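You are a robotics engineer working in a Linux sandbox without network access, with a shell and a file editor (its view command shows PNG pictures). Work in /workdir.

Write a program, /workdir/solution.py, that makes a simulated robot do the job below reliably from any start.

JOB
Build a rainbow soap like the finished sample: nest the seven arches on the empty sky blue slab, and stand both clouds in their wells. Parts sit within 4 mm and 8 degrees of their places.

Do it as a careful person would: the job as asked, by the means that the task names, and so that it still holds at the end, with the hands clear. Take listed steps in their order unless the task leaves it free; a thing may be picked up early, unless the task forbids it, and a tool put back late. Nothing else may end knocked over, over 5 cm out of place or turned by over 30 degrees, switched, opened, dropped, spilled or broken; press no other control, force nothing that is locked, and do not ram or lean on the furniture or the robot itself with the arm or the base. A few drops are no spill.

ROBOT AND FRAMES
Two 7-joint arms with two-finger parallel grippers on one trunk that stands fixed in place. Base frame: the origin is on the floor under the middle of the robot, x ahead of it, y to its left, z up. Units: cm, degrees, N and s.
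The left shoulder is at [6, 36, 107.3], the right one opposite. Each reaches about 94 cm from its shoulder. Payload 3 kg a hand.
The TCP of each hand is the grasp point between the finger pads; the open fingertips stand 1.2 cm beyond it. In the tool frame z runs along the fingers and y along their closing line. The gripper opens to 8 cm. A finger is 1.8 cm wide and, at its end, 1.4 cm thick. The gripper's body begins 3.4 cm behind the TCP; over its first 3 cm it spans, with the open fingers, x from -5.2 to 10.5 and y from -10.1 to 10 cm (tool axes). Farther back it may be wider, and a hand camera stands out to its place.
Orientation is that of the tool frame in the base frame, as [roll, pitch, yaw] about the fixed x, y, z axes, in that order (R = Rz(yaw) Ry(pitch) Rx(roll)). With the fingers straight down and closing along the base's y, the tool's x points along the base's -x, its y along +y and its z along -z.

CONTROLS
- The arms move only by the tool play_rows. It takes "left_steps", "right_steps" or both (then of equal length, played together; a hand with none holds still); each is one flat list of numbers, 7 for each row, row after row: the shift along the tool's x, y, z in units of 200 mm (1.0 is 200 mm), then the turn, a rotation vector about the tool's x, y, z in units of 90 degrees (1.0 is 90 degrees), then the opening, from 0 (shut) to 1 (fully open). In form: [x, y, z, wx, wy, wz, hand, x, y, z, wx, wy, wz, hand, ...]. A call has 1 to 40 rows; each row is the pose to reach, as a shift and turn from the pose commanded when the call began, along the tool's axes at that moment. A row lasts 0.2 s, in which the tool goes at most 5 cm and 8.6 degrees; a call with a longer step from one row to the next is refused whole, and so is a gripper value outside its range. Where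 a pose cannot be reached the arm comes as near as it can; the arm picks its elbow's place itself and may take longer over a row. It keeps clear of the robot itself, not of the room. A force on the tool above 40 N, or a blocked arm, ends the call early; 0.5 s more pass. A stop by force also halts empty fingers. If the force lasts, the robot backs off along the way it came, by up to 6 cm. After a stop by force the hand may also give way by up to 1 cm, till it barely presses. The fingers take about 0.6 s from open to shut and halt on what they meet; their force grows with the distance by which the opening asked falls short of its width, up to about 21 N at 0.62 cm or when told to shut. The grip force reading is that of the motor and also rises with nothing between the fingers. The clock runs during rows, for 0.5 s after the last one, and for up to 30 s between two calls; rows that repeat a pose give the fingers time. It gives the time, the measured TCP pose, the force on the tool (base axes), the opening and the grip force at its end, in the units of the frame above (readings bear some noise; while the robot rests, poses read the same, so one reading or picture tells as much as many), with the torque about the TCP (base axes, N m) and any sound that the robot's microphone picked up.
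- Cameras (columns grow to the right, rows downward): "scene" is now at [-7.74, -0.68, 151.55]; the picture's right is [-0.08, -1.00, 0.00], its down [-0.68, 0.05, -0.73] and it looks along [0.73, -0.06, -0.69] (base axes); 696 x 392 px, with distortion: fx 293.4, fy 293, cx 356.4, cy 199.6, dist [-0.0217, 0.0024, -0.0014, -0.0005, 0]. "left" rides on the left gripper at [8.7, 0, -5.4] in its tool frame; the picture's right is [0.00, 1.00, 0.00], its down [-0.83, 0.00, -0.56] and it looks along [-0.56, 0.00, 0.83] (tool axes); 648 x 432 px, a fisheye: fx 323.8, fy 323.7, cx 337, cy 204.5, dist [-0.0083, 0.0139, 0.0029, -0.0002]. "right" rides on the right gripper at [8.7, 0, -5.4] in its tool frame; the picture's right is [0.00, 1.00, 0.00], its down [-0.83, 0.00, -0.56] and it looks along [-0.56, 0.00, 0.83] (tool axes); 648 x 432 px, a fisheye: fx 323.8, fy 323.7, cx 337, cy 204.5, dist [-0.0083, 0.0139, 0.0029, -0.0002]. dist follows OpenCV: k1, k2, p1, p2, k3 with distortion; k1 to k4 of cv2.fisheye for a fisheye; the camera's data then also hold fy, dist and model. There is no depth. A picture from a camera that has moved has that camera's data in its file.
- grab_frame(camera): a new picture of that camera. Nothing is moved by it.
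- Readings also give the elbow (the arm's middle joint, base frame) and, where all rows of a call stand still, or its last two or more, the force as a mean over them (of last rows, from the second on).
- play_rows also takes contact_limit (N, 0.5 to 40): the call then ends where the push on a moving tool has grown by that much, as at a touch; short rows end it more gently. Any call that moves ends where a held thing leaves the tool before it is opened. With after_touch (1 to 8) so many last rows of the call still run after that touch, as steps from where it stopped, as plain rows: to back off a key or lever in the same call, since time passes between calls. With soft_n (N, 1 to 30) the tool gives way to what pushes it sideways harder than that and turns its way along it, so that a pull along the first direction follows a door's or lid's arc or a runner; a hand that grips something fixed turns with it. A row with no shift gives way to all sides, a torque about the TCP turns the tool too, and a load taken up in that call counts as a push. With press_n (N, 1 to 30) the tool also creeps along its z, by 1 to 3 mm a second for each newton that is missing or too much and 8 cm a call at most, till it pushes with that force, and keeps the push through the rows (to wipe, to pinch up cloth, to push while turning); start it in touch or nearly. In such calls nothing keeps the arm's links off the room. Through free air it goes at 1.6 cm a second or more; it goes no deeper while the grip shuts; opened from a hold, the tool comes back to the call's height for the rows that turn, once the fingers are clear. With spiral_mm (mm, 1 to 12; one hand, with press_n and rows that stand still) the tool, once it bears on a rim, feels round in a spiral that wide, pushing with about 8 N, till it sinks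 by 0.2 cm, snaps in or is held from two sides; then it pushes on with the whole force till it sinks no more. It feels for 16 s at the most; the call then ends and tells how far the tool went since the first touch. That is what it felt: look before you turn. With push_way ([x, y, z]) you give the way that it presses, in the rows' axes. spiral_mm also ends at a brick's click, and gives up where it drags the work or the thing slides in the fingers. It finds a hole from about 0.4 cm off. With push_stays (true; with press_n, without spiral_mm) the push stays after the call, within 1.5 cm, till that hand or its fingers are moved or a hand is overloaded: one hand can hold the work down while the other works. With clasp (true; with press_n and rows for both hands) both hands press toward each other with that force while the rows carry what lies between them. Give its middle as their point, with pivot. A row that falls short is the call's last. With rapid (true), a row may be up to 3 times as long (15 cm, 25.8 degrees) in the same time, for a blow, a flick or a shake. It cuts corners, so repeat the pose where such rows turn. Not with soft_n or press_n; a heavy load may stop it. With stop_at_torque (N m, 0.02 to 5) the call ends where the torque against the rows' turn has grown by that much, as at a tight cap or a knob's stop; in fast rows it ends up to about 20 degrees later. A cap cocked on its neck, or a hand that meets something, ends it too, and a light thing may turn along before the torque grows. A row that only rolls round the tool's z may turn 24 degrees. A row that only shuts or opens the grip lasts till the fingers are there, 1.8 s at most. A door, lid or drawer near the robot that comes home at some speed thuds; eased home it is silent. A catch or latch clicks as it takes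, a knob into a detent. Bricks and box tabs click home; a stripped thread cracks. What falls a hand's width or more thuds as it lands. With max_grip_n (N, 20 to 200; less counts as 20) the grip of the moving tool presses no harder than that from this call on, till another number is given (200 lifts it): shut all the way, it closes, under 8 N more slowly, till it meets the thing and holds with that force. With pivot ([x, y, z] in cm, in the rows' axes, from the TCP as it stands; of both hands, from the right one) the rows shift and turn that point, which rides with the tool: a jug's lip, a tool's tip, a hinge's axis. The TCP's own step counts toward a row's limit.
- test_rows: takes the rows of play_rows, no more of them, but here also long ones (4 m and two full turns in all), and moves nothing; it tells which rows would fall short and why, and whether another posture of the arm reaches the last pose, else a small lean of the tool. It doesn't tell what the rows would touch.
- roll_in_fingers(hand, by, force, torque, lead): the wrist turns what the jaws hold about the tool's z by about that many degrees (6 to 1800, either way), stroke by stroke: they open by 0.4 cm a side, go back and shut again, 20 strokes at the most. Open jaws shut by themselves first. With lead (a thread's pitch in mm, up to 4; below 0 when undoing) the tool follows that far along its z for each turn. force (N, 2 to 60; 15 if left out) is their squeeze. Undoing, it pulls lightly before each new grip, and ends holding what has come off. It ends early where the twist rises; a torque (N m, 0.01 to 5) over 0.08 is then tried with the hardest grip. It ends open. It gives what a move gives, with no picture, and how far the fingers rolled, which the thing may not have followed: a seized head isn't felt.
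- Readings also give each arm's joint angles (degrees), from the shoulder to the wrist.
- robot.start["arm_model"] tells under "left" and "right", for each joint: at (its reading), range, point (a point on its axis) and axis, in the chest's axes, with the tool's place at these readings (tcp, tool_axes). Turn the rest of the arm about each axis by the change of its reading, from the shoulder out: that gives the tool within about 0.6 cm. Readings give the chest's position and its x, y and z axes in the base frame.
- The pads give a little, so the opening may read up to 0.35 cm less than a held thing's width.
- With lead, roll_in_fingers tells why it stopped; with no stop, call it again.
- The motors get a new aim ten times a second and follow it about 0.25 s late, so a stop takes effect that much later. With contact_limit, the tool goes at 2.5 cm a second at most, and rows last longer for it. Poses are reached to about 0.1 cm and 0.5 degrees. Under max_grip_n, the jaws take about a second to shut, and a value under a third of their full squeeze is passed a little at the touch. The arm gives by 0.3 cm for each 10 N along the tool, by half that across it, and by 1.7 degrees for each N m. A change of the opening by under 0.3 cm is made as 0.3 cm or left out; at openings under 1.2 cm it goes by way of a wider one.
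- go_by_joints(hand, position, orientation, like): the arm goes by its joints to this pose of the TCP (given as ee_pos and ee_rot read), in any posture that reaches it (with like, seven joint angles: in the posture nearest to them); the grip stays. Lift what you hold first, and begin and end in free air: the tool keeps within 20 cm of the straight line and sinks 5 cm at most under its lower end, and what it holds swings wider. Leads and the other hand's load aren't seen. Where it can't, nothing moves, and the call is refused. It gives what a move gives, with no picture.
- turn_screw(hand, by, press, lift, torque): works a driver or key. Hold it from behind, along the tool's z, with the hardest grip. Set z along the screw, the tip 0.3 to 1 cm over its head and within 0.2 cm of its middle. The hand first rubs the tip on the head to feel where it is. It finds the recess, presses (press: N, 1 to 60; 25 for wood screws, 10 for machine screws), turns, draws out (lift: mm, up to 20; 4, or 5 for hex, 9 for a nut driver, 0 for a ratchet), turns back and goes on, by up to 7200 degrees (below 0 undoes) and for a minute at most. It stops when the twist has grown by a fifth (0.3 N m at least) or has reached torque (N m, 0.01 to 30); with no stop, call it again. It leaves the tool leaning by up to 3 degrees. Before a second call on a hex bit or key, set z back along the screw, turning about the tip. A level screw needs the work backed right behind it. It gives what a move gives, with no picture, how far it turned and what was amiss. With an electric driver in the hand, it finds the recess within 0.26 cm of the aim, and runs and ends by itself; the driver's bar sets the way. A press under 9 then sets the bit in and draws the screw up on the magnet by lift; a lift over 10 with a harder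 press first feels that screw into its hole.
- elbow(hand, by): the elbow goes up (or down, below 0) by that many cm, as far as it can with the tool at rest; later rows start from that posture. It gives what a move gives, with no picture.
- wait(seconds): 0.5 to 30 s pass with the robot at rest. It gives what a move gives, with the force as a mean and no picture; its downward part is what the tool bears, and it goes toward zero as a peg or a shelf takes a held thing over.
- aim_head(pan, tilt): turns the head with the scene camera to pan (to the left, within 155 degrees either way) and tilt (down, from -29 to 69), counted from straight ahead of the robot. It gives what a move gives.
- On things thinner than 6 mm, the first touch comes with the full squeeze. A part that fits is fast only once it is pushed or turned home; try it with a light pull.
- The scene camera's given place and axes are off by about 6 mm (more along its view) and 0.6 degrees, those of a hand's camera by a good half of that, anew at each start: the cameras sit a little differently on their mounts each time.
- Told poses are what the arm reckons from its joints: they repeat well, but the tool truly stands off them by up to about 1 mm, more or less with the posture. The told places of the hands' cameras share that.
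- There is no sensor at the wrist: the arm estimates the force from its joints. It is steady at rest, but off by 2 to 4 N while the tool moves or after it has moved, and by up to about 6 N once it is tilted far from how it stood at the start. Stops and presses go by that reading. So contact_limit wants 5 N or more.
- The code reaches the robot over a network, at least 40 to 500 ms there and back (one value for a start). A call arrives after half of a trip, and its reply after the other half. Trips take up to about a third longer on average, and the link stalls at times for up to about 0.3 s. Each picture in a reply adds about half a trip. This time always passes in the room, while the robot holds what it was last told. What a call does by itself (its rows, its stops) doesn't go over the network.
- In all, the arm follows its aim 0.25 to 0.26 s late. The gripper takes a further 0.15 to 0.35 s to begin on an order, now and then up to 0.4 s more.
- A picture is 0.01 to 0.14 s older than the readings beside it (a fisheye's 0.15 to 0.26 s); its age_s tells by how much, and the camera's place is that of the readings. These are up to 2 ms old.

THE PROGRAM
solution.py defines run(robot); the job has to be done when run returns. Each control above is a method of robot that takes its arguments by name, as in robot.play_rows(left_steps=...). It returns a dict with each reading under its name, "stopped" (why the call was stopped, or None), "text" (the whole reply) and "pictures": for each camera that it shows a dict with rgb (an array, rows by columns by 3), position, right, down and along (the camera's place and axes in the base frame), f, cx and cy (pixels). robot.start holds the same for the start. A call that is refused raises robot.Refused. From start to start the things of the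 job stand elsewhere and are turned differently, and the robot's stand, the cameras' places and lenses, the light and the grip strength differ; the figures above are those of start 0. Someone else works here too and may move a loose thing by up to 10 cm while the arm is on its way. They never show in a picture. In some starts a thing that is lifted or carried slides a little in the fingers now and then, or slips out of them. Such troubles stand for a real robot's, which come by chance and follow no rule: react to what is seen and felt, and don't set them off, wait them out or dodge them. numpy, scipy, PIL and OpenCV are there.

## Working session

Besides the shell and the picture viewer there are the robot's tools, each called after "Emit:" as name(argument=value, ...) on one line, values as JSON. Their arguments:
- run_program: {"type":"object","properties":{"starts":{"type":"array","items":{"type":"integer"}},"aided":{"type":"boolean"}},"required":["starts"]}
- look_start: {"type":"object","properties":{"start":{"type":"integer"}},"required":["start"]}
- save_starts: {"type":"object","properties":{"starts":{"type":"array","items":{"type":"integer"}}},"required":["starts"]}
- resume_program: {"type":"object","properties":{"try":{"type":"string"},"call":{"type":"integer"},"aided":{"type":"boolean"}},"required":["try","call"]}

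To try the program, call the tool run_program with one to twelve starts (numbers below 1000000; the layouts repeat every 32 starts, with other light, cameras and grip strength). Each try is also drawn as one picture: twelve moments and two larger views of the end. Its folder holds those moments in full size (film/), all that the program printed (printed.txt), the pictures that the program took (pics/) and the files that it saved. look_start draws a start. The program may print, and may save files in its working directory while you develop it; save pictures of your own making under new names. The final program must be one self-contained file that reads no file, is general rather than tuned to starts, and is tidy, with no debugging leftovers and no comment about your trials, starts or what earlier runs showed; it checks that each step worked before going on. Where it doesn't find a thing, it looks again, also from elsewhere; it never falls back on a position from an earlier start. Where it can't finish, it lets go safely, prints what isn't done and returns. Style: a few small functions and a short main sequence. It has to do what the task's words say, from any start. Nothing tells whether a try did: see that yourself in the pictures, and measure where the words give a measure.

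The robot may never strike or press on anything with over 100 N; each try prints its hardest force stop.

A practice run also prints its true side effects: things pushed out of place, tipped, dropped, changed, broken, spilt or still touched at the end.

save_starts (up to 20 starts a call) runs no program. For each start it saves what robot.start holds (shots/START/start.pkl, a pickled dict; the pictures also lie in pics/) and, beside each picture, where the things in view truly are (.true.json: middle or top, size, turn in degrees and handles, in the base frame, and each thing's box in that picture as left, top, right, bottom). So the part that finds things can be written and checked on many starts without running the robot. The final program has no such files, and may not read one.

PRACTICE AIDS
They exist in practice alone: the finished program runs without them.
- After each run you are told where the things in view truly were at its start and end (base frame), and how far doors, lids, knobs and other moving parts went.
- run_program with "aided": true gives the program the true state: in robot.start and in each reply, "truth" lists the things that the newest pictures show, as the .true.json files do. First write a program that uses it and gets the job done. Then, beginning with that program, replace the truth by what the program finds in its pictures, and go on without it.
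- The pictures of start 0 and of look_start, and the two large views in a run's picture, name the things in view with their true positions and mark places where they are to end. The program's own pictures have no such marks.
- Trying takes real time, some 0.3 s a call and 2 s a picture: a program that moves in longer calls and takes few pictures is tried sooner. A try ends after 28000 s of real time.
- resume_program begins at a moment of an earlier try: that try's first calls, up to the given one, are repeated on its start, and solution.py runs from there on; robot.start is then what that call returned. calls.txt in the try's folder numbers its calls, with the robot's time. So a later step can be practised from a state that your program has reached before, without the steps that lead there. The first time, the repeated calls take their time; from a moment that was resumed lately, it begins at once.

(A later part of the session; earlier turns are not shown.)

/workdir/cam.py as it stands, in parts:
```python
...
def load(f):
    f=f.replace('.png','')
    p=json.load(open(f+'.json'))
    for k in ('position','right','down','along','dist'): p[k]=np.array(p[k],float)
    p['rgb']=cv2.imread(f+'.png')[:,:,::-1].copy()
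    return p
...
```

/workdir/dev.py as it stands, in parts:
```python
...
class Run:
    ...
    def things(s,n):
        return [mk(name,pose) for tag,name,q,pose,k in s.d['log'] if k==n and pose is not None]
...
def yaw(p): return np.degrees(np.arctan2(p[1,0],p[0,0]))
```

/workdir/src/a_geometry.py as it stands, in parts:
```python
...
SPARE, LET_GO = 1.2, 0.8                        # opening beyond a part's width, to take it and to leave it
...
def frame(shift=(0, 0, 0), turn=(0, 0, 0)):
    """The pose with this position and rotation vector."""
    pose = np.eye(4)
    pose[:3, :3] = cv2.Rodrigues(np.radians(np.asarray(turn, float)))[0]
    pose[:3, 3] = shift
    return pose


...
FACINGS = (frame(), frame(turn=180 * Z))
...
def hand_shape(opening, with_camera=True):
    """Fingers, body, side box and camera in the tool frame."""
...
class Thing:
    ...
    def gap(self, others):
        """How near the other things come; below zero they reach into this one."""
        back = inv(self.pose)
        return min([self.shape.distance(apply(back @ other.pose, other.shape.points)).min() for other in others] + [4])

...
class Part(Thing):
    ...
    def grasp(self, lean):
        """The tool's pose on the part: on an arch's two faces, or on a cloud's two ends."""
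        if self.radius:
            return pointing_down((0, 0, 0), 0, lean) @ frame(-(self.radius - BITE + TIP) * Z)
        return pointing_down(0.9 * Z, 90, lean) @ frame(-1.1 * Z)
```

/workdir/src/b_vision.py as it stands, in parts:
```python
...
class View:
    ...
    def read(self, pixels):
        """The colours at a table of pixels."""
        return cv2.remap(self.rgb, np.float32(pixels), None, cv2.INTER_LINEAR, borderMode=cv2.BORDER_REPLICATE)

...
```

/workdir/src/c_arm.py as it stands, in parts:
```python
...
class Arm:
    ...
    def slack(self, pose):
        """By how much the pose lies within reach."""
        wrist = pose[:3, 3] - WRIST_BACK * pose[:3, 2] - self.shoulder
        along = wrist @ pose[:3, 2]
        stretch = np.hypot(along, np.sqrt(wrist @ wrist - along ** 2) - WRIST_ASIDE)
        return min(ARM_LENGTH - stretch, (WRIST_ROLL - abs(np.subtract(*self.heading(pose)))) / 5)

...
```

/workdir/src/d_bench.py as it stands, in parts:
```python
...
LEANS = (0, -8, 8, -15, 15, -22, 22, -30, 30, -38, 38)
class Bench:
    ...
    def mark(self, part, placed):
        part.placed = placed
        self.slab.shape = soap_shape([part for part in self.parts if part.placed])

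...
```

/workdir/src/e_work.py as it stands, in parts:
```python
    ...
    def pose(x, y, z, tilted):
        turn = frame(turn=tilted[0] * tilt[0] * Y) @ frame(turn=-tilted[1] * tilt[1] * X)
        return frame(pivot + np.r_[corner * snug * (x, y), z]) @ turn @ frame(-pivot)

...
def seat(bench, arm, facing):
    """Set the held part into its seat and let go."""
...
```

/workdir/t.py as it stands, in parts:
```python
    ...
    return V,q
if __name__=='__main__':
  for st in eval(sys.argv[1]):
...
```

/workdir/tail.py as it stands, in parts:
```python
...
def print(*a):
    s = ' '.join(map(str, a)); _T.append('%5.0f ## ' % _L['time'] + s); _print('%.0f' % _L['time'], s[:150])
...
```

```bash
cd /workdir && cat src/e_work.py tail.py dev.py sv.py st.py exp_slip.py; ls; ls runs 2>/dev/null
```

```text
# ---------------------------------------------------------------- handling

def take(bench, arm, part, grasp):
    """Pick the part up, measuring it from above and again just over it."""
    arm.grip(part.width + SPARE)
    bench.travel(arm, part.pose @ grasp)
    bench.locate(part, arm.look())
    if bench.risk(arm, part.pose @ grasp, arm.opening, part) == np.inf:
        raise Trouble(f"the {part.name} needs another grip")
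    ease(arm, bench.above(arm, part.pose @ grasp), raised(part.pose @ grasp, 3 if part.colour == "white" else 1.8))
    bench.locate(part, arm.look())
    ease(arm, raised(part.pose @ grasp, 1), part.pose @ grasp)
    arm.grip(0)
    if abs(arm.width - part.width + 0.1) > 0.35:
        arm.grip(part.width + SPARE)
        raise Trouble(f"the fingers missed the {part.name}")
    slip = offset(grasp, inv(part.pose) @ arm.pose) * (1, 0, 1, 0, 1, 0)        # the pads square the rest up
    arm.load, arm.held = part, inv(grasp @ frame(slip[:3], slip[3:]))
    log("taken", part, 0, arm.pose @ arm.held, arm.look())


def ease(arm, *waypoints, step=0.5):
    """Move slowly, and stop at a touch."""
    if not arm.move(*waypoints, step=step, contact_limit=TOUCH):
        raise Trouble(f"the {arm.side} hand met something")


def check_load(bench, arm, view):
    """Measure how the part sits in the fingers."""
    part = arm.load
    quality, pose = fit(part, [view], bench.others(part), (0.5, 0.05, 0.5, 0.5 if part.radius else 3, 5, 0.5),
                        (0.4, 0.2, 0.1, 0), arm.pose[:3, :3])
    log("load", part, quality, pose, view, offset(part.pose, pose))
    if arm.width < part.width - 0.6:
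        part.pose = arm.load = None
        raise Trouble(f"the {part.name} slipped out")


def way_in(part, corner):
    """Poses from the seat by which a part goes in: one corner first, which finds the walls by touch."""
    snug = np.abs(part.hole[2:] - part.foot) < 0.2
    pivot, tilt = np.r_[corner * part.foot, 0], np.degrees(np.arctan(0.2 / part.foot)) * corner * snug

    def pose(x, y, z, tilted):
        turn = frame(turn=tilted[0] * tilt[0] * Y) @ frame(turn=-tilted[1] * tilt[1] * X)
        return frame(pivot + np.r_[corner * snug * (x, y), z]) @ turn @ frame(-pivot)

    along = [pose(0.13, -0.17, 0.05, (1, 1)), pose(0.07, -0.17, 0.05, (0, 1))] if snug[0] else []
    return [pose(-0.17, -0.17, 0.8, (1, 1)), pose(-0.17, -0.17, 0.05, (1, 1)), *along,
            pose(0.07, 0.13, 0.05, (0, 1)), pose(0.07, 0.07, 0.05, (0, 0)), pose(0.07, 0.07, -0.02, (0, 0))]


def seat(bench, arm, facing):
    """Set the held part into its seat and let go."""
    part, slab = arm.load, bench.slab

    def tool(pose):
        return slab.pose @ part.seat @ pose @ facing @ inv(arm.held)

    def look():
        view = arm.look()
        check_load(bench, arm, view)
        bench.locate(slab, view)

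    bench.travel(arm, tool(frame()))
    look()
    ease(arm, bench.above(arm, tool(frame())), tool(frame((0, 0 if part.radius else -0.3, 2.2))))
    look()
    corner = np.sign(apply(inv(slab.pose @ part.seat), arm.shoulder)[:2])
    corner[1] = corner[1] if part.radius else -1
    path = [tool(pose) for pose in way_in(part, corner)]
    ease(arm, path[0])
    ease(arm, *(pose for pose in path[1:] for _ in range(3)), step=0.3)
    log("seated", part, 0, part.pose, None, offset(path[-1], arm.pose))
    let_go(arm)
    view = arm.look()
    bench.locate(slab, view)
    quality, pose = fit(part, [view], bench.others(part), (0.5, 0.5, 0.3, 5, 3, 5), (0.4, 0.2, 0.1, 0))
    log("verify", part, quality, pose, view, offset(slab.pose @ part.seat @ facing, pose))
    bench.mark(part, True)


def let_go(arm):
    part, arm.load = arm.load, None
    arm.grip(part.width + LET_GO)


def set_down(bench, arm, goal):
    """Stand the held part on the table."""
    bench.travel(arm, goal @ inv(arm.held))
    check_load(bench, arm, arm.look())
    arm.move(bench.above(arm, goal @ inv(arm.held)), goal @ inv(arm.held), step=0.5, contact_limit=TOUCH)
    let_go(arm)


def shift(bench, part, avoid=()):
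    """Move the part to a free spot from which it can be seated."""
    for spot in islice(bench.free_spots(part, avoid), 60):
        routes = bench.routes(part, part.pose, spot)
        if routes and (avoid or bench.routes(part, spot, bench.slab.pose @ part.seat)):
            _, arm, grasp, facing = routes[0]
            take(bench, arm, part, grasp)
            return set_down(bench, arm, spot @ facing)
    raise Trouble(f"there is no way to bring the {part.name} to its seat")


def add(bench, part):
    routes = bench.routes(part, part.pose, bench.slab.pose @ part.seat)
    log("routes", part, len(routes), None, None, [(round(r[0], 2), r[1].side) for r in routes[:2]])
    if not routes:
        return shift(bench, part)
    _, arm, grasp, facing = routes[0]
    take(bench, arm, part, grasp)
    seat(bench, arm, facing)


def run(robot):
    bench = Bench(robot)
    for part in bench.parts:
        for _ in range(4):
            try:
                if bench.missing():
                    bench.survey()
                add(bench, part)
            except Trouble as trouble:
                print(trouble)
                if any(arm.load for arm in bench.arms):
                    return
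            if part.placed:
                break
        else:
            return
    for arm in bench.arms:
        arm.move(bench.above(arm, arm.aim), arm.rest)


# ================= development only
import pickle as _pickle, time as _time
_L = dict(views=[], log=[], truth=[], t0=_time.process_time(), time=0)
_T = []
_print = print
def print(*a):
    s = ' '.join(map(str, a)); _T.append('%5.0f ## ' % _L['time'] + s); _print('%.0f' % _L['time'], s[:150])
def _f(a): return '[' + ' '.join('%.2f' % v for v in a) + ']'
def log(tag, thing, quality, pose, view=None, extra=None):
    s = '%5.0f %s %s q%.2f' % (_L['time'], tag, thing.name, quality)
    if pose is not None:
        c = apply(pose, np.array([0, 0, 1.1 if thing.name == 'slab' else thing.shape.middle[2]])); y = np.degrees(np.arctan2(pose[1, 0], pose[0, 0]))
        s += ' %s %.1f' % (_f(pose[:3, 3]), y)
        key = dict(slab='slab', sample='finished', cloud='cloud').get(thing.name, thing.colour + ' soap arch')
        T = [t for t in _L['truth'] if key in t['name']]
        if T and tag != 'seated':
            t = min(T, key=lambda t: norm(t['centre'] - c))
            s += ' err %s %.1f tilt %s' % (_f(c - t['centre']), (y - t['yaw'] + 90) % 180 - 90, t['tilt'])
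    if extra is not None: s += ' ' + (_f(extra) if isinstance(extra, np.ndarray) else str(extra))
    if view is not None: s += ' v%d' % view.n
    _T.append(s)
    _L['log'].append((tag, thing.name, quality, pose, getattr(view, 'n', None)))
class _Robot:
    def __init__(s, r): s.r = r; s.start = r.start; s.Refused = r.Refused
    def __getattr__(s, k):
        def f(**a):
            r = getattr(s.r, k)(**a)
            if r.get('truth') and k == 'grab_frame':
                names = {t['name'] for t in r['truth']}
                _L['truth'] = [t for t in _L['truth'] if t['name'] not in names] + r['truth']
            _L['time'] = r.get('time', _L['time'])
            if r.get('stopped'): print('   STOP', r['stopped'])
            for line in r.get('text', '').split('\n'):
                if 'sound' in line or 'reach' in line: print('   TEXT', line[:200])
            return r
        return f
_look = Arm.look
def _look2(arm):
    v = _look(arm); v.n = len(_L['views'])
    _L['views'].append(dict(side=arm.side, tool=v.tool, opening=v.opening, mount=arm.mount, balance=arm.balance, truth=_L['truth'], held=arm.held if arm.load else None, load=arm.load and arm.load.name,
                            lens={k: (cv2.imencode('.png', x)[1] if k == 'rgb' else x) for k, x in v.lens.items()}))
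    return v
Arm.look = _look2
_run = run
def run(robot):
    try:
        _run(_Robot(robot))
    finally:
        print('cpu', round(_time.process_time() - _L['t0']))
        open('log.txt', 'w').write('\n'.join(_T) + '\n')
        _pickle.dump(dict(views=_L['views'], log=_L['log']), open('log.pkl', 'wb'))
import pickle,glob,sys,json
def log(*a,**k): pass
exec(''.join(open(f).read() for f in sorted(glob.glob('/workdir/src/*.py'))))
np.set_printoptions(precision=2,suppress=True,linewidth=200)
NOM=frame((8.66,0,-5.39))@np.block([[Rotation.from_euler('xyz',[-34.2,0,90],degrees=True).as_matrix(),np.zeros((3,1))],[np.zeros((1,3)),1]])
class FA:
    def __init__(s,side='right'): s.mount=NOM.copy(); s.balance=np.ones(3); s.side=side; s.load=None
    def view(s,r,p):
        s.pose=frame(r[s.side+'_ee_pos']); s.pose[:3,:3]=Rotation.from_euler('xyz',r[s.side+'_ee_rot'],degrees=True).as_matrix(); s.width=r[s.side+'_gripper_width']
        return View(s,p)
class Run:
    def __init__(s,d): s.d=pickle.load(open(f'/workdir/runs/{d}/log.pkl','rb'))
    def view(s,n):
        d=s.d['views'][n]; a=FA(d['side']); a.mount,a.balance,a.pose,a.width=d['mount'],d['balance'],d['tool'],d['opening']
        if n<2:
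            e=[e for e in s.d['views'][2:] if e['side']==d['side']]
            if e: a.mount,a.balance=e[0]['mount'],e[0]['balance']
        v=View(a,{**d['lens'],'rgb':cv2.imdecode(d['lens']['rgb'],1)}); v.truth=d['truth']; v.n=n; v.d=d; return v
    def things(s,n):
        return [mk(name,pose) for tag,name,q,pose,k in s.d['log'] if k==n and pose is not None]
def mk(name,pose=None):
    t=Thing('slab','sky',slab_shape()) if name=='slab' else Part('white',WELLS[0]) if name=='cloud' else Part(name.split()[0],RECESS)
    t.pose=pose; return t
def draw(view,things,others=(),reach=0.1,k=2):
    im=cv2.resize(view.lens['rgb'][:,:,::-1].copy(),None,fx=k,fy=k,interpolation=cv2.INTER_CUBIC)
    for t in things:
        o=Outline(view,t,[x for x in others if x is not t],reach)
        if not len(o.points): continue
        m=o.misfit(t.pose)*o.reach/3
        for p,e,s in zip(view.project(apply(t.pose,o.points)),m,o.sure):
            cv2.circle(im,tuple(np.int32(((p+.5)*k-.5)*16)),20,(255,255,255) if not s else (0,255,0) if abs(e)<.75 else (0,255,255) if abs(e)<1.5 else (255,0,255),-1,cv2.LINE_AA,4)
    if hasattr(view,'n'): cv2.putText(im,str(view.n),(5,20),0,.7,(255,255,255),2)
    return im
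def grid(ims,cols,f='/workdir/v/a.png'):
    ims=list(ims)
    while len(ims)%cols: ims.append(ims[0]*0)
    cv2.imwrite(f,np.vstack([np.hstack(ims[i:i+cols]) for i in range(0,len(ims),cols)]))
def yaw(p): return np.degrees(np.arctan2(p[1,0],p[0,0]))
# usage: sv.py cols scale run:n,n,n run:n ...
from dev import *
ims=[]
for a in sys.argv[3:]:
    d,ns=a.split(':'); r=Run(d)
    for n in eval(f'[{ns}]'):
        T=r.things(n); ims.append(draw(r.view(n),T,T,k=float(sys.argv[2])))
grid(ims,int(sys.argv[1]))
import re,sys,glob,pickle,numpy as np
np.set_printoptions(precision=2,suppress=True,linewidth=200)
from dev import offset,NOM
for d in sorted(sum([glob.glob(f'runs/{p}*') for p in sys.argv[1:]],[])):
    V=pickle.load(open(d+'/log.pkl','rb'))['views']; R={}
    for l in open(d+'/log.txt'):
        m=re.match(r'\s*\d+ (locate|load|verify) (\w+).*? q([\d.]+) \[(.*?)\].*err \[(.*?)\] (\S+) tilt \d+ (?:\[(.*?)\] )?v(\d+)',l)
        if m and float(m[3])>.45:
            v=V[int(m[8])]; e=np.array(m[5].split(),float)
            R.setdefault((v['side'],m[1]),[]).append(np.r_[v['tool'][:3,:3].T@e if m[1]!='locate' else np.r_[(v['tool'][:3,:3].T@(e*(1,1,0)))[:2],float(m[4].split()[2])-76],np.array(m[7].split(),float)[[2,4]] if m[7] else []])
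    for k,v in sorted(R.items()): print(d[5:],*k,len(v),np.mean(v,0),np.std(v,0))

def run(robot):
    bench = Bench(robot); bench.survey()
    global BITE
    for k in range(16):
        part = bench.parts[(4, 5, 2, 1, 7, 3)[k % 6]]
        try:
            if bench.missing(): bench.survey()
            BITE = 1.2
            goal = part.pose.copy()
            routes = bench.routes(part, part.pose, goal)
            if not routes: continue
            _, arm, grasp, facing = routes[0]
            if not part.radius: grasp = raised(grasp, -0.4)
            take(bench, arm, part, grasp)
            bench.travel(arm, frame((0, 0, 0)) @ goal @ inv(arm.held))
            ok = arm.move(frame((-3, 10, 0)) @ arm.aim, arm.aim)
            v = arm.look()
            q, pose = fit(part, [v], bench.others(part), (0.5, 0.05, 0.5, 0.5 if part.radius else 3, 5, 0.5), (1.2, .8, 0.4, 0.2, 0.1, 0), arm.pose[:3, :3])
            o = offset(part.pose, pose)
            log('load', part, q, pose, v, o)
            if norm(o[:3]) > .2 or arm.width < 3: print(k, part.name, o.round(2), round(q, 2), arm.width)
            if arm.width < 3:
                part.pose = arm.load = None; arm.grip(8); continue
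            arm.held = inv(arm.pose) @ pose @ frame(turn=-o[3:] * (abs(o[4]) < 5))
            arm.move(goal @ inv(arm.held), step=.5, contact_limit=8)
            let_go(arm)
        except Trouble as t:
            print(k, t)
            if arm.load: let_go(arm)
ba.py
cam.py
dev.py
devarm.py
exp_slip.py
m2.py
mk.sh
mont.py
mp.py
o1.txt
o2.txt
pics
runs
shots
solution.py
src
st.py
start0
sv.py
t.py
t2.py
tab.py
tail.py
tail_survey.py
truth.py
v
002_start1
004_start0
005_start0
006_start2
007_start5
008_start5
009_start0
010_start3
011_start12
011_start14
011_start2
011_start4
011_start5
011_start6
012_start10
012_start11
012_start15
012_start5
012_start7
012_start8
```

```bash
cd /workdir && ls runs/011_start6 runs/011_start6/film | head -40; cat runs/011_start4/log.txt | cut -c1-190 | head -90
```

```text
runs/011_start6:
calls.txt
film
film.png
log.pkl
log.txt
pics
printed.txt
solution.py

runs/011_start6/film:
00_0s.png
01_34s.png
02_50s.png
03_71s.png
04_84s.png
05_106s.png
06_119s.png
07_146s.png
08_162s.png
09_194s.png
10_217s.png
11_255s.png
    5 search sample q0.74 [75.21 21.58 75.82] -87.6 err [0.01 -0.02 -0.21] 2.4 tilt 0
    5 search slab q0.55 [74.54 4.77 75.99] 92.3 err [-0.06 0.07 -0.01] 0.3 tilt 0
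    5 search cloud q0.99 [73.26 -7.98 75.99] 123.6 err [-0.14 -0.08 0.02] 0.6 tilt 0
    5 search cloud q0.87 [62.11 -11.42 75.99] 158.9 err [-0.09 -0.02 0.02] -0.1 tilt 0
    5 search red arch q0.68 [59.31 23.57 75.99] 100.5 err [-0.09 -0.03 -0.03] 0.5 tilt 0
    5 search orange arch q0.84 [58.66 -3.14 75.99] 72.6 err [-0.14 -0.04 -0.06] -0.4 tilt 0
    5 search yellow arch q0.77 [58.68 -18.97 75.99] 98.6 err [-0.12 0.03 0.01] -0.4 tilt 0
    5 search green arch q0.82 [67.11 11.64 75.99] 96.2 err [-0.09 0.04 -0.02] 0.2 tilt 0
    5 search teal arch q0.81 [66.38 -18.39 75.99] 89.2 err [-0.12 0.01 -0.05] 0.2 tilt 0
    5 search blue arch q0.73 [66.18 1.19 75.99] 65.8 err [-0.02 -0.01 0.02] -0.2 tilt 0
    5 search purple arch q1.00 [72.49 -16.50 75.99] -19.1 err [-0.11 0.00 -0.01] 0.9 tilt 0
   38 inspect slab q0.93 [74.57 4.70 75.93] -88.0 err [-0.03 0.00 -0.07] 0.0 tilt 0
   38 routes purple arch q3.00 [(np.float64(1.44), 'right'), (np.float64(1.73), 'right')]
   50 locate purple arch q0.99 [72.61 -16.44 75.97] -20.4 err [0.01 0.06 -0.03] -0.4 tilt 0 v5
   54 locate purple arch q0.97 [72.69 -16.41 75.97] -20.1 err [0.09 0.09 -0.03] -0.1 tilt 0 v6
   59 taken purple arch q0.00 [72.67 -16.46 75.97] -19.9 err [0.07 0.04 -0.03] 0.1 tilt 0 v7
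   64 load purple arch q0.97 [75.82 4.65 83.65] 91.8 err [0.03 0.05 0.05] -0.2 tilt 0 [-0.07 0.01 0.04 0.21 -0.35 -0.13] v8
   64 locate slab q0.97 [74.57 4.84 76.00] -88.1 err [-0.03 0.14 -0.00] -0.1 tilt 0 v8
   68 load purple arch q0.89 [75.78 4.84 79.60] 91.7 err [-0.02 0.14 0.00] -0.3 tilt 0 [-0.06 0.01 0.04 0.17 0.29 -0.05] v9
   68 locate slab q0.96 [74.54 4.88 76.00] -88.1 err [-0.06 0.18 0.00] -0.1 tilt 0 v9
   75 seated purple arch q0.00 [75.67 4.89 77.42] 91.9 [0.01 -0.00 -0.05 0.19 0.00 -0.04]
   77 locate slab q0.86 [74.43 4.82 76.03] -88.3 err [-0.07 0.12 0.03] -0.3 tilt 0 v10
   77 verify purple arch q0.95 [75.68 4.86 77.38] 91.0 err [-0.02 0.17 -0.02] -1.0 tilt 0 [0.00 -0.06 -0.04 -0.25 0.77 -0.70] v10
   77 routes blue arch q8.00 [(np.float64(0.77), 'left'), (np.float64(0.94), 'left')]
   90 locate blue arch q0.96 [66.21 1.18 75.96] 66.4 err [0.01 -0.02 -0.01] 0.4 tilt 0 v11
   94 locate blue arch q0.97 [66.21 1.15 75.96] 66.8 err [0.01 -0.05 -0.01] 0.8 tilt 0 v12
   99 taken blue arch q0.00 [66.18 1.17 75.96] 66.9 err [-0.02 -0.03 -0.01] -0.1 tilt 0 v13
  102 load blue arch q0.86 [75.61 4.79 83.60] 91.6 err [0.01 -0.12 -0.07] 0.6 tilt 0 [-0.08 0.00 -0.07 -0.06 -0.08 -0.03] v14
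  102 locate slab q0.84 [74.46 4.48 75.97] -88.1 err [-0.04 -0.22 -0.03] -0.1 tilt 0 v14
  106 load blue arch q0.86 [75.61 4.40 79.46] 91.9 err [0.01 -0.07 -0.11] -0.1 tilt 0 [-0.07 0.00 -0.07 -0.17 1.75 -0.16] v15
  106 locate slab q0.85 [74.45 4.45 75.96] -88.0 err [-0.05 -0.25 -0.04] -0.0 tilt 0 v15
  112 seated blue arch q0.00 [75.57 4.45 77.36] 92.1 [-0.04 -0.01 -0.03 -0.10 0.10 -0.11]
  114 locate slab q0.81 [74.32 4.42 75.95] -88.5 err [0.02 -0.08 -0.05] -0.5 tilt 0 v16
  114 verify blue arch q0.76 [75.56 4.37 77.26] 91.5 err [-0.04 -0.13 -0.11] -0.5 tilt 0 [-0.09 -0.05 -0.08 -0.05 0.32 0.02] v16
  114 routes teal arch q6.00 [(np.float64(1.16), 'right'), (np.float64(1.19), 'right')]
  125 locate teal arch q0.96 [66.54 -18.30 75.96] 89.1 err [0.04 0.10 -0.08] 0.1 tilt 0 v17
  129 locate teal arch q0.95 [66.53 -18.25 75.97] 89.2 err [0.03 0.15 -0.07] 0.2 tilt 0 v18
  134 taken teal arch q0.00 [66.53 -18.25 75.97] 89.1 err [0.03 0.15 -0.07] 0.1 tilt 0 v19
  137 load teal arch q0.95 [75.50 4.44 83.64] 91.4 err [-0.00 0.13 -0.00] -0.6 tilt 0 [-0.01 0.00 0.03 -0.04 -0.58 0.03] v20
  137 locate slab q0.99 [74.32 4.62 75.98] -88.7 err [0.02 0.12 -0.02] -0.7 tilt 0 v20
  141 load teal arch q0.95 [75.53 4.64 79.65] 91.5 err [-0.08 0.13 0.01] -0.5 tilt 0 [-0.01 0.00 0.05 -0.06 -0.51 0.14] v21
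  141 locate slab q0.98 [74.30 4.62 75.99] -88.6 err [0.00 0.12 -0.01] -0.6 tilt 0 v21
  148 seated teal arch q0.00 [75.38 4.70 77.41] 91.4 [-0.06 0.05 -0.04 0.10 0.00 0.01]
  150 locate slab q0.83 [74.17 4.61 76.02] -88.6 err [-0.03 0.11 0.02] -0.6 tilt 0 v22
  150 verify teal arch q0.98 [75.43 4.65 77.40] 91.1 err [-0.08 0.16 -0.04] 0.1 tilt 0 [0.01 -0.07 -0.02 -0.36 0.40 -0.23] v22
  150 routes green arch q10.00 [(np.float64(0.75), 'left'), (np.float64(0.92), 'left')]
  160 locate green arch q0.94 [67.20 11.59 75.96] 95.9 err [-0.00 -0.01 -0.05] -0.1 tilt 0 v23
  164 locate green arch q0.95 [67.17 11.62 75.94] 96.0 err [-0.03 0.02 -0.07] -0.0 tilt 0 v24
  169 taken green arch q0.00 [67.13 11.61 75.94] 95.8 err [0.03 0.01 -0.07] -0.2 tilt 0 v25
  172 load green arch q1.00 [75.32 4.55 83.57] 91.5 err [0.03 -0.02 -0.14] 0.5 tilt 0 [-0.07 0.01 -0.05 0.28 0.94 0.22] v26
  172 locate slab q0.82 [74.23 4.29 75.97] -88.4 err [0.03 -0.21 -0.03] -0.4 tilt 0 v26
  176 load green arch q0.99 [75.38 4.24 79.52] 91.5 err [-0.02 -0.03 -0.19] 0.5 tilt 0 [-0.08 0.01 -0.05 0.17 1.44 0.19] v27
  176 locate slab q0.85 [74.22 4.29 75.96] -88.4 err [0.02 -0.21 -0.04] -0.4 tilt 0 v27
  182 seated green arch q0.00 [75.31 4.29 77.44] 91.5 [-0.03 -0.02 -0.11 0.10 0.00 0.09]
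  184 locate slab q0.82 [74.05 4.40 75.97] -88.6 err [-0.05 -0.00 -0.03] -0.6 tilt 0 v28
  184 verify green arch q0.91 [75.28 4.26 77.29] 91.6 err [-0.01 -0.03 -0.12] -0.4 tilt 0 [-0.17 -0.04 -0.07 0.21 0.62 0.20] v28
  184 routes yellow arch q10.00 [(np.float64(0.83), 'left'), (np.float64(0.96), 'left')]
  190 locate yellow arch q0.90 [58.79 -18.95 75.95] 98.9 err [-0.01 0.05 -0.03] -0.1 tilt 0 v29
  193 locate yellow arch q0.88 [58.79 -18.99 75.96] 98.6 err [-0.01 0.01 -0.02] -0.4 tilt 0 v30
  198 taken yellow arch q0.00 [58.79 -18.99 75.96] 98.3 err [-0.00 0.02 -0.02] -0.7 tilt 0 v31
  202 load yellow arch q0.85 [75.24 4.34 83.53] 91.7 err [-0.06 -0.07 -0.16] -0.3 tilt 0 [-0.04 0.02 -0.09 0.11 2.53 0.15] v32
  202 locate slab q0.81 [74.07 4.22 75.97] -88.4 err [-0.03 -0.18 -0.03] -0.4 tilt 0 v32
  206 load yellow arch q0.95 [75.26 4.20 79.53] 92.0 err [0.05 -0.00 -0.06] -0.0 tilt 0 [-0.03 -0.00 -0.07 -0.13 2.64 0.37] v33
  206 locate slab q0.82 [74.10 4.20 75.97] -88.5 err [0.00 -0.20 -0.03] -0.5 tilt 0 v33
  212 seated yellow arch q0.00 [75.20 4.19 77.38] 91.6 [-0.04 -0.01 -0.04 0.10 0.10 -0.08]
  214 locate slab q0.80 [73.94 4.38 75.96] -88.2 err [-0.06 -0.02 -0.04] -0.2 tilt 0 v34
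  214 verify yellow arch q0.93 [75.20 4.15 77.31] 92.0 err [0.00 -0.02 -0.07] -0.0 tilt 0 [-0.28 -0.07 -0.04 -0.07 1.06 0.17] v34
  214 routes orange arch q11.00 [(np.float64(0.74), 'left'), (np.float64(0.91), 'left')]
  219 locate orange arch q1.00 [58.78 -3.14 75.96] 72.8 err [-0.02 -0.04 -0.09] -0.2 tilt 0 v35
  222 locate orange arch q1.00 [58.77 -3.15 75.96] 72.9 err [-0.03 -0.05 -0.09] -0.1 tilt 0 v36
  227 taken orange arch q0.00 [58.75 -3.14 75.96] 72.9 err [-0.04 -0.04 -0.09] -0.1 tilt 0 v37
  230 load orange arch q1.00 [75.17 4.38 83.55] 91.6 err [-0.04 0.06 -0.10] -0.4 tilt 0 [-0.06 -0.00 -0.08 -0.07 1.82 -0.20] v38
  230 locate slab q0.85 [73.96 4.23 75.97] -88.1 err [-0.04 -0.17 -0.03] -0.1 tilt 0 v38
  234 load orange arch q0.99 [75.17 4.20 79.47] 91.6 err [-0.05 0.06 -0.18] -0.4 tilt 0 [-0.05 -0.01 -0.09 -0.19 1.49 -0.17] v39
  234 locate slab q0.84 [73.96 4.22 75.97] -88.0 err [-0.04 -0.18 -0.03] -0.0 tilt 0 v39
  241 seated orange arch q0.00 [75.07 4.26 77.36] 91.9 [-0.00 -0.00 -0.02 0.10 0.10 0.08]
  243 locate slab q0.81 [73.84 4.15 75.96] -88.2 err [0.04 -0.25 -0.04] -0.2 tilt 0 v40
  243 verify orange arch q0.95 [75.06 4.21 77.28] 91.7 err [-0.03 -0.04 -0.17] -0.3 tilt 0 [0.02 -0.03 -0.08 0.14 1.18 -0.10] v40
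  243 routes red arch q12.00 [(np.float64(0.73), 'left'), (np.float64(0.9), 'left')]
  248 locate red arch q0.16 [58.69 22.95 75.97] 88.7 err [-0.51 8.15 -0.05] -11.3 tilt 0 v41
  248 ## the red arch is not where it was
  256 search red arch q0.92 [59.15 14.86 75.97] 99.5 err [-0.05 0.06 -0.05] -0.5 tilt 0
  256 routes red arch q12.00 [(np.float64(0.73), 'left'), (np.float64(0.9), 'left')]
  266 locate red arch q0.78 [59.14 14.80 75.95] 99.6 err [-0.06 -0.00 -0.07] -0.4 tilt 0 v44
  268 locate red arch q0.77 [59.17 14.80 75.94] 99.7 err [-0.03 -0.00 -0.08] -0.3 tilt 0 v45
  273 taken red arch q0.00 [59.14 14.79 75.94] 99.7 err [-0.06 -0.01 -0.08] -0.3 tilt 0 v46
  277 load red arch q1.00 [74.99 4.08 83.57] 91.9 err [-0.01 0.00 -0.15] -0.1 tilt 0 [-0.09 0.01 -0.05 0.01 2.56 0.01] v47
  277 locate slab q0.88 [73.86 4.23 75.97] -88.3 err [0.06 -0.17 -0.03] -0.3 tilt 0 v47
  280 load red arch q0.99 [75.02 4.17 79.51] 92.1 err [0.01 0.11 -0.11] 0.1 tilt 0 [-0.08 0.00 -0.05 -0.04 2.91 0.11] v48
  280 locate slab q0.72 [73.85 4.22 75.97] -88.2 err [0.05 -0.18 -0.03] -0.2 tilt 0 v48
```

View /workdir/start0/pics/000_scene.png

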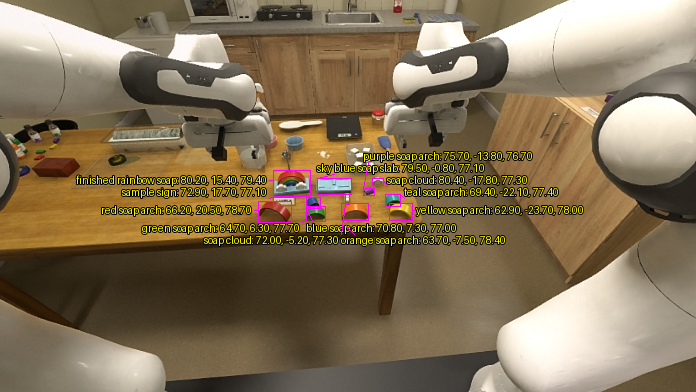

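```bash
cd /workdir && cat truth.py; ls shots/0 shots/0/pics; python3 - <<'E'
import json,glob
for s in range(22):
    T={}
    for f in glob.glob(f'shots/{s}/pics/*.true.json'):
        d=json.load(open(f))
        for t in (d if isinstance(d,list) else d.get('things',[])):
            T[t['name']+str(t.get('centre',t.get('middle')))]=t
    if s==0:
        for k,t in T.items(): print(t)
E
grep inspect runs/01*/log.txt
```

```text
import json,numpy as np
def things(s):
    T={}
    for c in ['scene','left','right']:
        for t in json.load(open(f'shots/{s}/pics/000_{c}.true.json'))['things']:
            T[(t['name'],tuple(t['centre']))]=t
    return list(T.values())
shots/0:
pics
start.pkl

shots/0/pics:
000_left.json
000_left.png
000_left.true.json
000_right.json
000_right.png
000_right.true.json
000_scene.json
000_scene.png
000_scene.true.json
{'name': 'sky blue soap slab', 'centre': [79.5, -0.8, 77.1], 'size': [13.2, 7.2, 2.2], 'yaw': -93.0, 'tilt': 0, 'foot_top_z': [76.0, 78.1], 'box': [140, 215, 226, 261]}
{'name': 'purple soap arch', 'centre': [75.7, -13.8, 76.7], 'size': [2.8, 3.4, 1.4], 'yaw': 26.0, 'tilt': 0, 'foot_top_z': [76.0, 77.4], 'box': [102, 206, 124, 227]}
{'name': 'blue soap arch', 'centre': [70.8, 7.3, 77.0], 'size': [4.1, 3.4, 2.1], 'yaw': 107.0, 'tilt': 0, 'foot_top_z': [76.0, 78.1], 'box': [200, 172, 237, 204]}
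{'name': 'teal soap arch', 'centre': [69.4, -22.1, 77.4], 'size': [5.5, 3.4, 2.7], 'yaw': -88.0, 'tilt': 0, 'foot_top_z': [76.0, 78.7], 'box': [50, 174, 82, 201]}
{'name': 'green soap arch', 'centre': [64.7, 6.3, 77.7], 'size': [6.8, 3.4, 3.4], 'yaw': -86.0, 'tilt': 0, 'foot_top_z': [76.0, 79.4], 'box': [175, 131, 232, 170]}
{'name': 'yellow soap arch', 'centre': [62.9, -23.7, 78.0], 'size': [8.1, 3.4, 4.0], 'yaw': 67.0, 'tilt': 0, 'foot_top_z': [76.0, 80.0], 'box': [24, 130, 70, 175]}
{'name': 'orange soap arch', 'centre': [63.7, -7.5, 78.4], 'size': [9.4, 3.4, 4.7], 'yaw': -92.0, 'tilt': 0, 'foot_top_z': [76.0, 80.7], 'box': [85, 132, 149, 174]}
{'name': 'red soap arch', 'centre': [66.2, 20.5, 78.7], 'size': [10.7, 3.4, 5.4], 'yaw': -111.0, 'tilt': 0, 'foot_top_z': [76.0, 81.4], 'box': [267, 127, 357, 189]}
{'name': 'soap cloud', 'centre': [72.0, -5.2, 77.3], 'size': [4.0, 1.4, 2.7], 'yaw': 177.0, 'tilt': 0, 'foot_top_z': [76.0, 78.7], 'box': [135, 184, 153, 211]}
{'name': 'soap cloud', 'centre': [80.4, -17.8, 77.3], 'size': [4.0, 1.4, 2.7], 'yaw': 88.0, 'tilt': 0, 'foot_top_z': [76.0, 78.7], 'box': [94, 232, 117, 250]}
{'name': 'sample sign', 'centre': [72.9, 17.7, 77.1], 'size': [7.2, 2.8, 2.2], 'yaw': -92.0, 'tilt': 0, 'foot_top_z': [76.0, 78.2], 'box': [266, 189, 321, 207]}
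{'name': 'finished rainbow soap', 'centre': [80.2, 15.4, 79.4], 'size': [13.2, 7.2, 6.8], 'yaw': -86.0, 'tilt': 0, 'foot_top_z': [76.0, 82.8], 'box': [234, 217, 330, 287]}
runs/011_start12/log.txt:   37 inspect slab q0.92 [73.26 -7.41 75.89] -83.4 err [0.06 -0.01 -0.11] -0.4 tilt 0
runs/011_start14/log.txt:   33 inspect slab q0.95 [75.25 -11.02 75.88] -87.2 err [-0.05 -0.02 -0.12] -0.2 tilt 0
runs/011_start2/log.txt:   35 inspect slab q0.93 [79.30 -10.22 75.90] -78.0 err [0.00 0.08 -0.10] -0.0 tilt 0
runs/011_start4/log.txt:   38 inspect slab q0.93 [74.57 4.70 75.93] -88.0 err [-0.03 0.00 -0.07] 0.0 tilt 0
runs/011_start5/log.txt:   35 inspect slab q0.91 [79.20 -8.44 75.84] -84.7 err [-0.00 0.06 -0.16] 0.3 tilt 0
runs/011_start6/log.txt:   38 inspect slab q0.83 [78.52 -4.00 75.80] 91.0 err [0.02 -0.00 -0.20] 0.0 tilt 0
runs/012_start10/log.txt:   34 inspect slab q0.92 [73.85 -10.59 75.85] -101.2 err [-0.05 -0.09 -0.15] -0.2 tilt 0
runs/012_start11/log.txt:   34 inspect slab q0.88 [75.36 -2.12 75.90] -88.1 err [0.06 -0.02 -0.10] -0.1 tilt 0
runs/012_start15/log.txt:   34 inspect slab q0.97 [70.20 0.63 75.83] -93.2 err [-0.00 -0.07 -0.17] -0.2 tilt 0
runs/012_start5/log.txt:   34 inspect slab q0.90 [79.18 -8.45 75.83] -84.7 err [-0.02 0.05 -0.17] 0.3 tilt 0
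runs/012_start7/log.txt:   34 inspect slab q0.86 [83.57 -14.50 75.77] -96.3 err [0.07 0.00 -0.23] -0.3 tilt 0
runs/012_start8/log.txt:   33 inspect slab q0.93 [78.64 -10.30 75.87] 179.8 err [0.04 -0.10 -0.13] -0.2 tilt 0
```

```bash
cd /workdir && cat > reach.py <<'E'
from dev import *
from truth import things
class R:
    def __init__(s,n): s.start=pickle.load(open(f'shots/{n}/start.pkl','rb'))
def world(n):
    b=Bench(R(n)); T=things(n); b.table=76.; b.clutter=np.zeros((0,3))
    cl=[t for t in T if 'cloud' in t['name']]; u=[]
    for t in cl:
        if all(norm(np.subtract(t['centre'],c['centre']))>1 for c in u): u.append(t)
    P=lambda t: frame((*t['centre'][:2],76),t['yaw']*Z)
    for th in b.things():
        key=dict(slab='slab',sample='finished').get(th.name,th.colour+' soap arch')
        th.pose=P(u.pop()) if th.name=='cloud' else P([t for t in T if key in t['name']][0])
    return b
def seat_ok(b,part,slabpose):
    b.slab.pose=slabpose; best=(-9,)
    for arm,lean,f in product(b.arms,LEANS,FACINGS):
        tool=slabpose@part.seat@f@part.grasp(lean)
        h=Thing('h',None,hand_shape(part.width+LET_GO),tool)
        if arm.slack(tool)>best[0] and h.gap([b.slab,b.sample])>.1: best=(arm.slack(tool),arm.side[0],lean)
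    return best
if __name__=='__main__':
  for n in range(22):
    b=world(n); sp=b.slab.pose; out=[]
    for p in b.parts:
        r=seat_ok(b,p,sp); out.append('%.1f%s%d'%r if len(r)>1 else '--'); b.mark(p,True)
    print(n,sp[:2,3],round(yaw(sp)),b.sample.pose[:2,3],*out,flush=True)
E
time python3 reach.py
```

```text
0 [79.5 -0.8] -93 [80.2 15.4] 1.0r22 2.6r38 2.8r38 3.0r38 3.2r38 3.4r38 3.6r38 9.4l30 10.0r30
1 [79.2 -2.7] -90 [80.2 20.2] 1.6r22 2.7r38 2.9r38 3.1r38 3.3r38 3.5r38 3.7r38 8.8l-30 11.1r30
2 [ 79.3 -10.3] -78 [79.2  9.5] 1.9r-15 2.0r-15 2.1r-15 2.1r-15 2.2r-15 2.2r-15 2.3r15 12.4r30 13.4r30
3 [ 78.5 -14.5] -90 [79.8  6.1] 5.2r22 5.6r38 5.7r38 5.9r38 6.0r38 6.1r38 6.2r38 13.4r30 15.7r30
4 [74.6  4.7] -88 [75.2 21.6] 6.0l15 6.2l15 6.3l15 7.3l22 7.4l22 7.6l22 7.7l22 16.0l30 12.3l30
5 [79.2 -8.5] -85 [80.3 10.5] 2.6r22 2.9r38 3.0r38 3.2r38 3.3r38 3.4r38 3.5r38 11.1r30 13.2r30
6 [78.5 -4. ] 91 [79.5 17.9] 4.7r22 5.8r38 6.0r38 6.2r38 6.3r38 6.5r38 6.7r38 -2.4r-8 -5.1r-8Traceback (most recent call last):
  File "/workdir/reach.py", line 24, in <module>
    b=world(n); sp=b.slab.pose; out=[]
  File "/workdir/reach.py", line 13, in world
    th.pose=P(u.pop()) if th.name=='cloud' else P([t for t in T if key in t['name']][0])
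                                                  ~~~~~~~~~~~~~~~~~~~~~~~~~~~~~~~~~~^^^
IndexError: list index out of range

real	0m3.859s
user	0m3.949s
sys	0m0.068s
```

```bash
cd /workdir && python3 - <<'E'
import re
s=open('reach.py').read()
s=s.replace("th.pose=P(u.pop()) if th.name=='cloud' else P([t for t in T if key in t['name']][0])","L=[u.pop()] if th.name=='cloud' and u else [t for t in T if key in t['name']]\n        th.pose=P(L[0]) if L else None")
s=s.replace("h.gap([b.slab,b.sample])","h.gap([t for t in (b.slab,b.sample) if t.pose is not None])").replace("b.sample.pose[:2,3],","b.sample.pose is not None and b.sample.pose[:2,3],").replace("out=[]\n","out=[]\n    if sp is None: print(n,'no slab'); continue\n")
open('reach.py','w').write(s)
E
python3 reach.py | tail -16
```

```text
6 [78.5 -4. ] 91 [79.5 17.9] 4.7r22 5.8r38 6.0r38 6.2r38 6.3r38 6.5r38 6.7r38 -2.4r-8 -5.1r-8
7 [ 83.5 -14.5] -96 False 1.1r22 2.1r38 2.2r38 2.4r38 2.6r38 2.7r38 2.9r38 8.2r30 11.1r30
8 [ 78.6 -10.2] -180 [75.1  6.6] 10.3r22 13.6r38 14.2r38 14.7r38 15.2r38 15.7r38 16.2r38 -2.0r-8 4.8r-8
9 [74.1 -9.6] -146 False 13.8r22 17.0r38 17.6r38 18.1r38 18.6r38 19.1r38 19.7r38 6.6l30 12.2r-22
10 [ 73.9 -10.5] -101 [74.2  9.5] 10.2r22 11.9r38 12.1r38 12.4r38 12.6r38 12.8r38 13.1r38 14.4r30 16.6r22
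11 [75.3 -2.1] -88 [75.  15.4] 4.7r22 5.8r38 6.0r38 6.2r38 6.4r38 6.6r38 6.7r38 12.3l30 14.3r30
12 [73.2 -7.4] -83 [74.2  9.5] 7.7r22 8.0r38 8.2r38 8.3r38 8.4r38 8.5r38 8.6r38 16.0r30 18.2r30
13 [85.2 -8.7] -87 False -2.9r22 -2.4r38 -2.3r-38 -2.2r38 -2.0r-38 -1.9r-38 -1.8r38 5.6r-30 7.8r30
14 [ 75.3 -11. ] -87 [74.9 10.1] 7.2r22 7.6r38 7.7r38 7.8r38 8.0r38 8.1r38 8.2r38 15.3r30 17.6r30
15 [70.2  0.7] -93 [69.9 18.1] 9.0r22 10.7r38 11.0r38 11.2r38 11.5r38 11.7r38 12.0r38 17.8l30 16.3r30
16 [74.6 -3. ] -87 [74.2 14.5] 5.6r22 6.5r38 6.7r38 6.9r38 7.1r38 7.2r38 7.4r38 12.4l30 15.3r30
17 [69.1 -7.3] -93 [70.3 11.8] 12.9r22 14.1r38 14.3r38 14.6r38 14.8r38 15.0r38 15.2r38 16.4r22 17.5r15
18 [ 74.9 -15.8] -93 [74.2  4.5] 9.4r22 10.0r38 10.1r38 10.3r38 10.4r38 10.6r38 10.7r38 16.8r30 19.2r30
19 [74.9 -7.7] -86 [74.2  9.5] 6.6r22 7.1r38 7.3r38 7.4r38 7.6r38 7.7r38 7.8r38 14.3r30 16.9r30
20 [79.7 -0.5] -83 [80.6 22.8] 0.9l22 2.8l38 3.1l38 3.3l38 3.6l38 3.8l38 4.1l38 9.1l-30 9.8r30
21 [84.3 -1.6] -88 [84.2 14.5] -3.8r-22 -2.8r-38 -2.6l-38 -2.4l-38 -2.2l-38 -2.0l-38 -1.8l-38 4.8l-30 6.2r30
```

```bash
cd /workdir && grep -n "cloud\|##" runs/011_start2/log.txt | cut -c1-170; grep -n "STOP\|##\|TEXT" runs/012_*/log.txt | cut -c1-200; grep -h "left the tool" -B2 -A3 runs/012_*/calls.txt | cut -c1-250 | head -20
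```

```text
3:    4 search cloud q0.89 [70.90 -18.17 75.93] 122.3 err [-0.10 0.13 -0.04] 0.3 tilt 0
4:    4 search cloud q0.89 [59.59 -3.09 75.93] 71.9 err [-0.11 0.01 -0.04] -1.1 tilt 0
90:  245 routes cloud q14.00 [(np.float64(1.13), 'right'), (np.float64(1.15), 'right')]
91:  256 locate cloud q0.39 [59.63 -3.03 75.94] 72.8 err [-0.07 0.07 -0.03] -0.2 tilt 0 v47
92:  256 ## the cloud is not where it was
93:  265 search cloud q0.59 [73.03 9.72 75.94] 88.6 err [13.33 12.82 -0.04] 15.6 tilt 0
94:  265 routes cloud q14.00 [(np.float64(2.34), 'right'), (np.float64(2.36), 'right')]
95:  276 locate cloud q0.28 [72.45 9.98 75.94] 83.5 err [12.75 13.08 -0.03] 10.5 tilt 0 v50
96:  276 ## the cloud is not where it was
97:  282 search cloud q0.58 [73.03 9.90 75.94] 89.4 err [13.33 13.00 -0.04] 16.4 tilt 0
98:  282 routes cloud q14.00 [(np.float64(2.39), 'right'), (np.float64(2.41), 'right')]
99:  293 locate cloud q0.32 [72.42 9.96 75.94] 82.9 err [12.72 13.06 -0.03] 9.9 tilt 0 v53
100:  293 ## the cloud is not where it was
101:  299 search cloud q0.74 [59.55 -3.16 75.94] 73.6 err [-0.15 -0.06 -0.04] 0.6 tilt 0
102:  299 routes cloud q14.00 [(np.float64(1.84), 'right'), (np.float64(1.85), 'right')]
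103:  313 locate cloud q0.39 [59.66 -3.02 75.94] 72.7 err [-0.04 0.08 -0.03] -0.3 tilt 0 v56
104:  313 ## the cloud is not where it was
105:  313 ## cpu 34
runs/012_start10/log.txt:21:   77 ##    STOP stopped in row 18 (right hand): the force on the tool changed by as much as was asked; the commanded pose now lies on the row's line, as far along as the t
runs/012_start10/log.txt:34:  144 ## 4 cloud [-0.    0.19  0.19  0.2  -0.49 -0.11] 0.96 3.95
runs/012_start10/log.txt:35:  148 ##    STOP stopped in row 17 (left hand): the force on the tool changed by as much as was asked; the commanded pose now lies on the row's line, as far along as the to
runs/012_start10/log.txt:48:  216 ##    STOP stopped in row 18 (right hand): the force on the tool changed by as much as was asked; the commanded pose now lies on the row's line, as far along as the t
runs/012_start10/log.txt:61:  283 ## 10 cloud [-0.    0.16  0.16  0.03 -0.5   0.12] 0.89 3.95
runs/012_start10/log.txt:67:  320 ## 12 the yellow arch is not where it was
runs/012_start10/log.txt:81:  404 ## cpu 27
runs/012_start11/log.txt:30:  157 ## 4 the cloud needs another grip
runs/012_start11/log.txt:52:  313 ## 10 the cloud needs another grip
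runs/012_start11/log.txt:73:  454 ## cpu 28
runs/012_start15/log.txt:77:  418 ## cpu 29
runs/012_start5/log.txt:77:  466 ## cpu 26
runs/012_start7/log.txt:34:  165 ## 5 the green arch is not where it was
runs/012_start7/log.txt:76:  414 ## cpu 26
runs/012_start8/log.txt:76:  383 ##    STOP stopped in row 4 (right hand): the held thing left the tool; the commanded pose is now the measured one
runs/012_start8/log.txt:77:  383 ## 15 the right hand did not get there
runs/012_start8/log.txt:78:  385 ## cpu 27
```

```bash
cd /workdir && python3 sv.py 2 1.3 011_start2:47,50,48,49 && tail -4 runs/012_start8/calls.txt | cut -c1-200; tail -6 runs/012_start8/log.txt | cut -c1-200
```

```text
219 382.1 s play_rows
220 382.2 s grab_frame
221 383.4 s play_rows
222 385.0 s play_rows
  375 locate blue arch q0.97 [66.10 -4.55 75.94] 74.6 err [-0.00 -0.05 -0.03] -0.4 tilt 0 v65
  378 locate blue arch q0.98 [66.10 -4.50 75.93] 74.6 err [-0.00 0.00 -0.04] -0.4 tilt 0 v66
  382 taken blue arch q0.00 [66.09 -4.49 75.93] 74.8 err [-0.01 0.00 -0.04] -0.2 tilt 0 v67
  383 ##    STOP stopped in row 4 (right hand): the held thing left the tool; the commanded pose is now the measured one
  383 ## 15 the right hand did not get there
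  385 ## cpu 27
```

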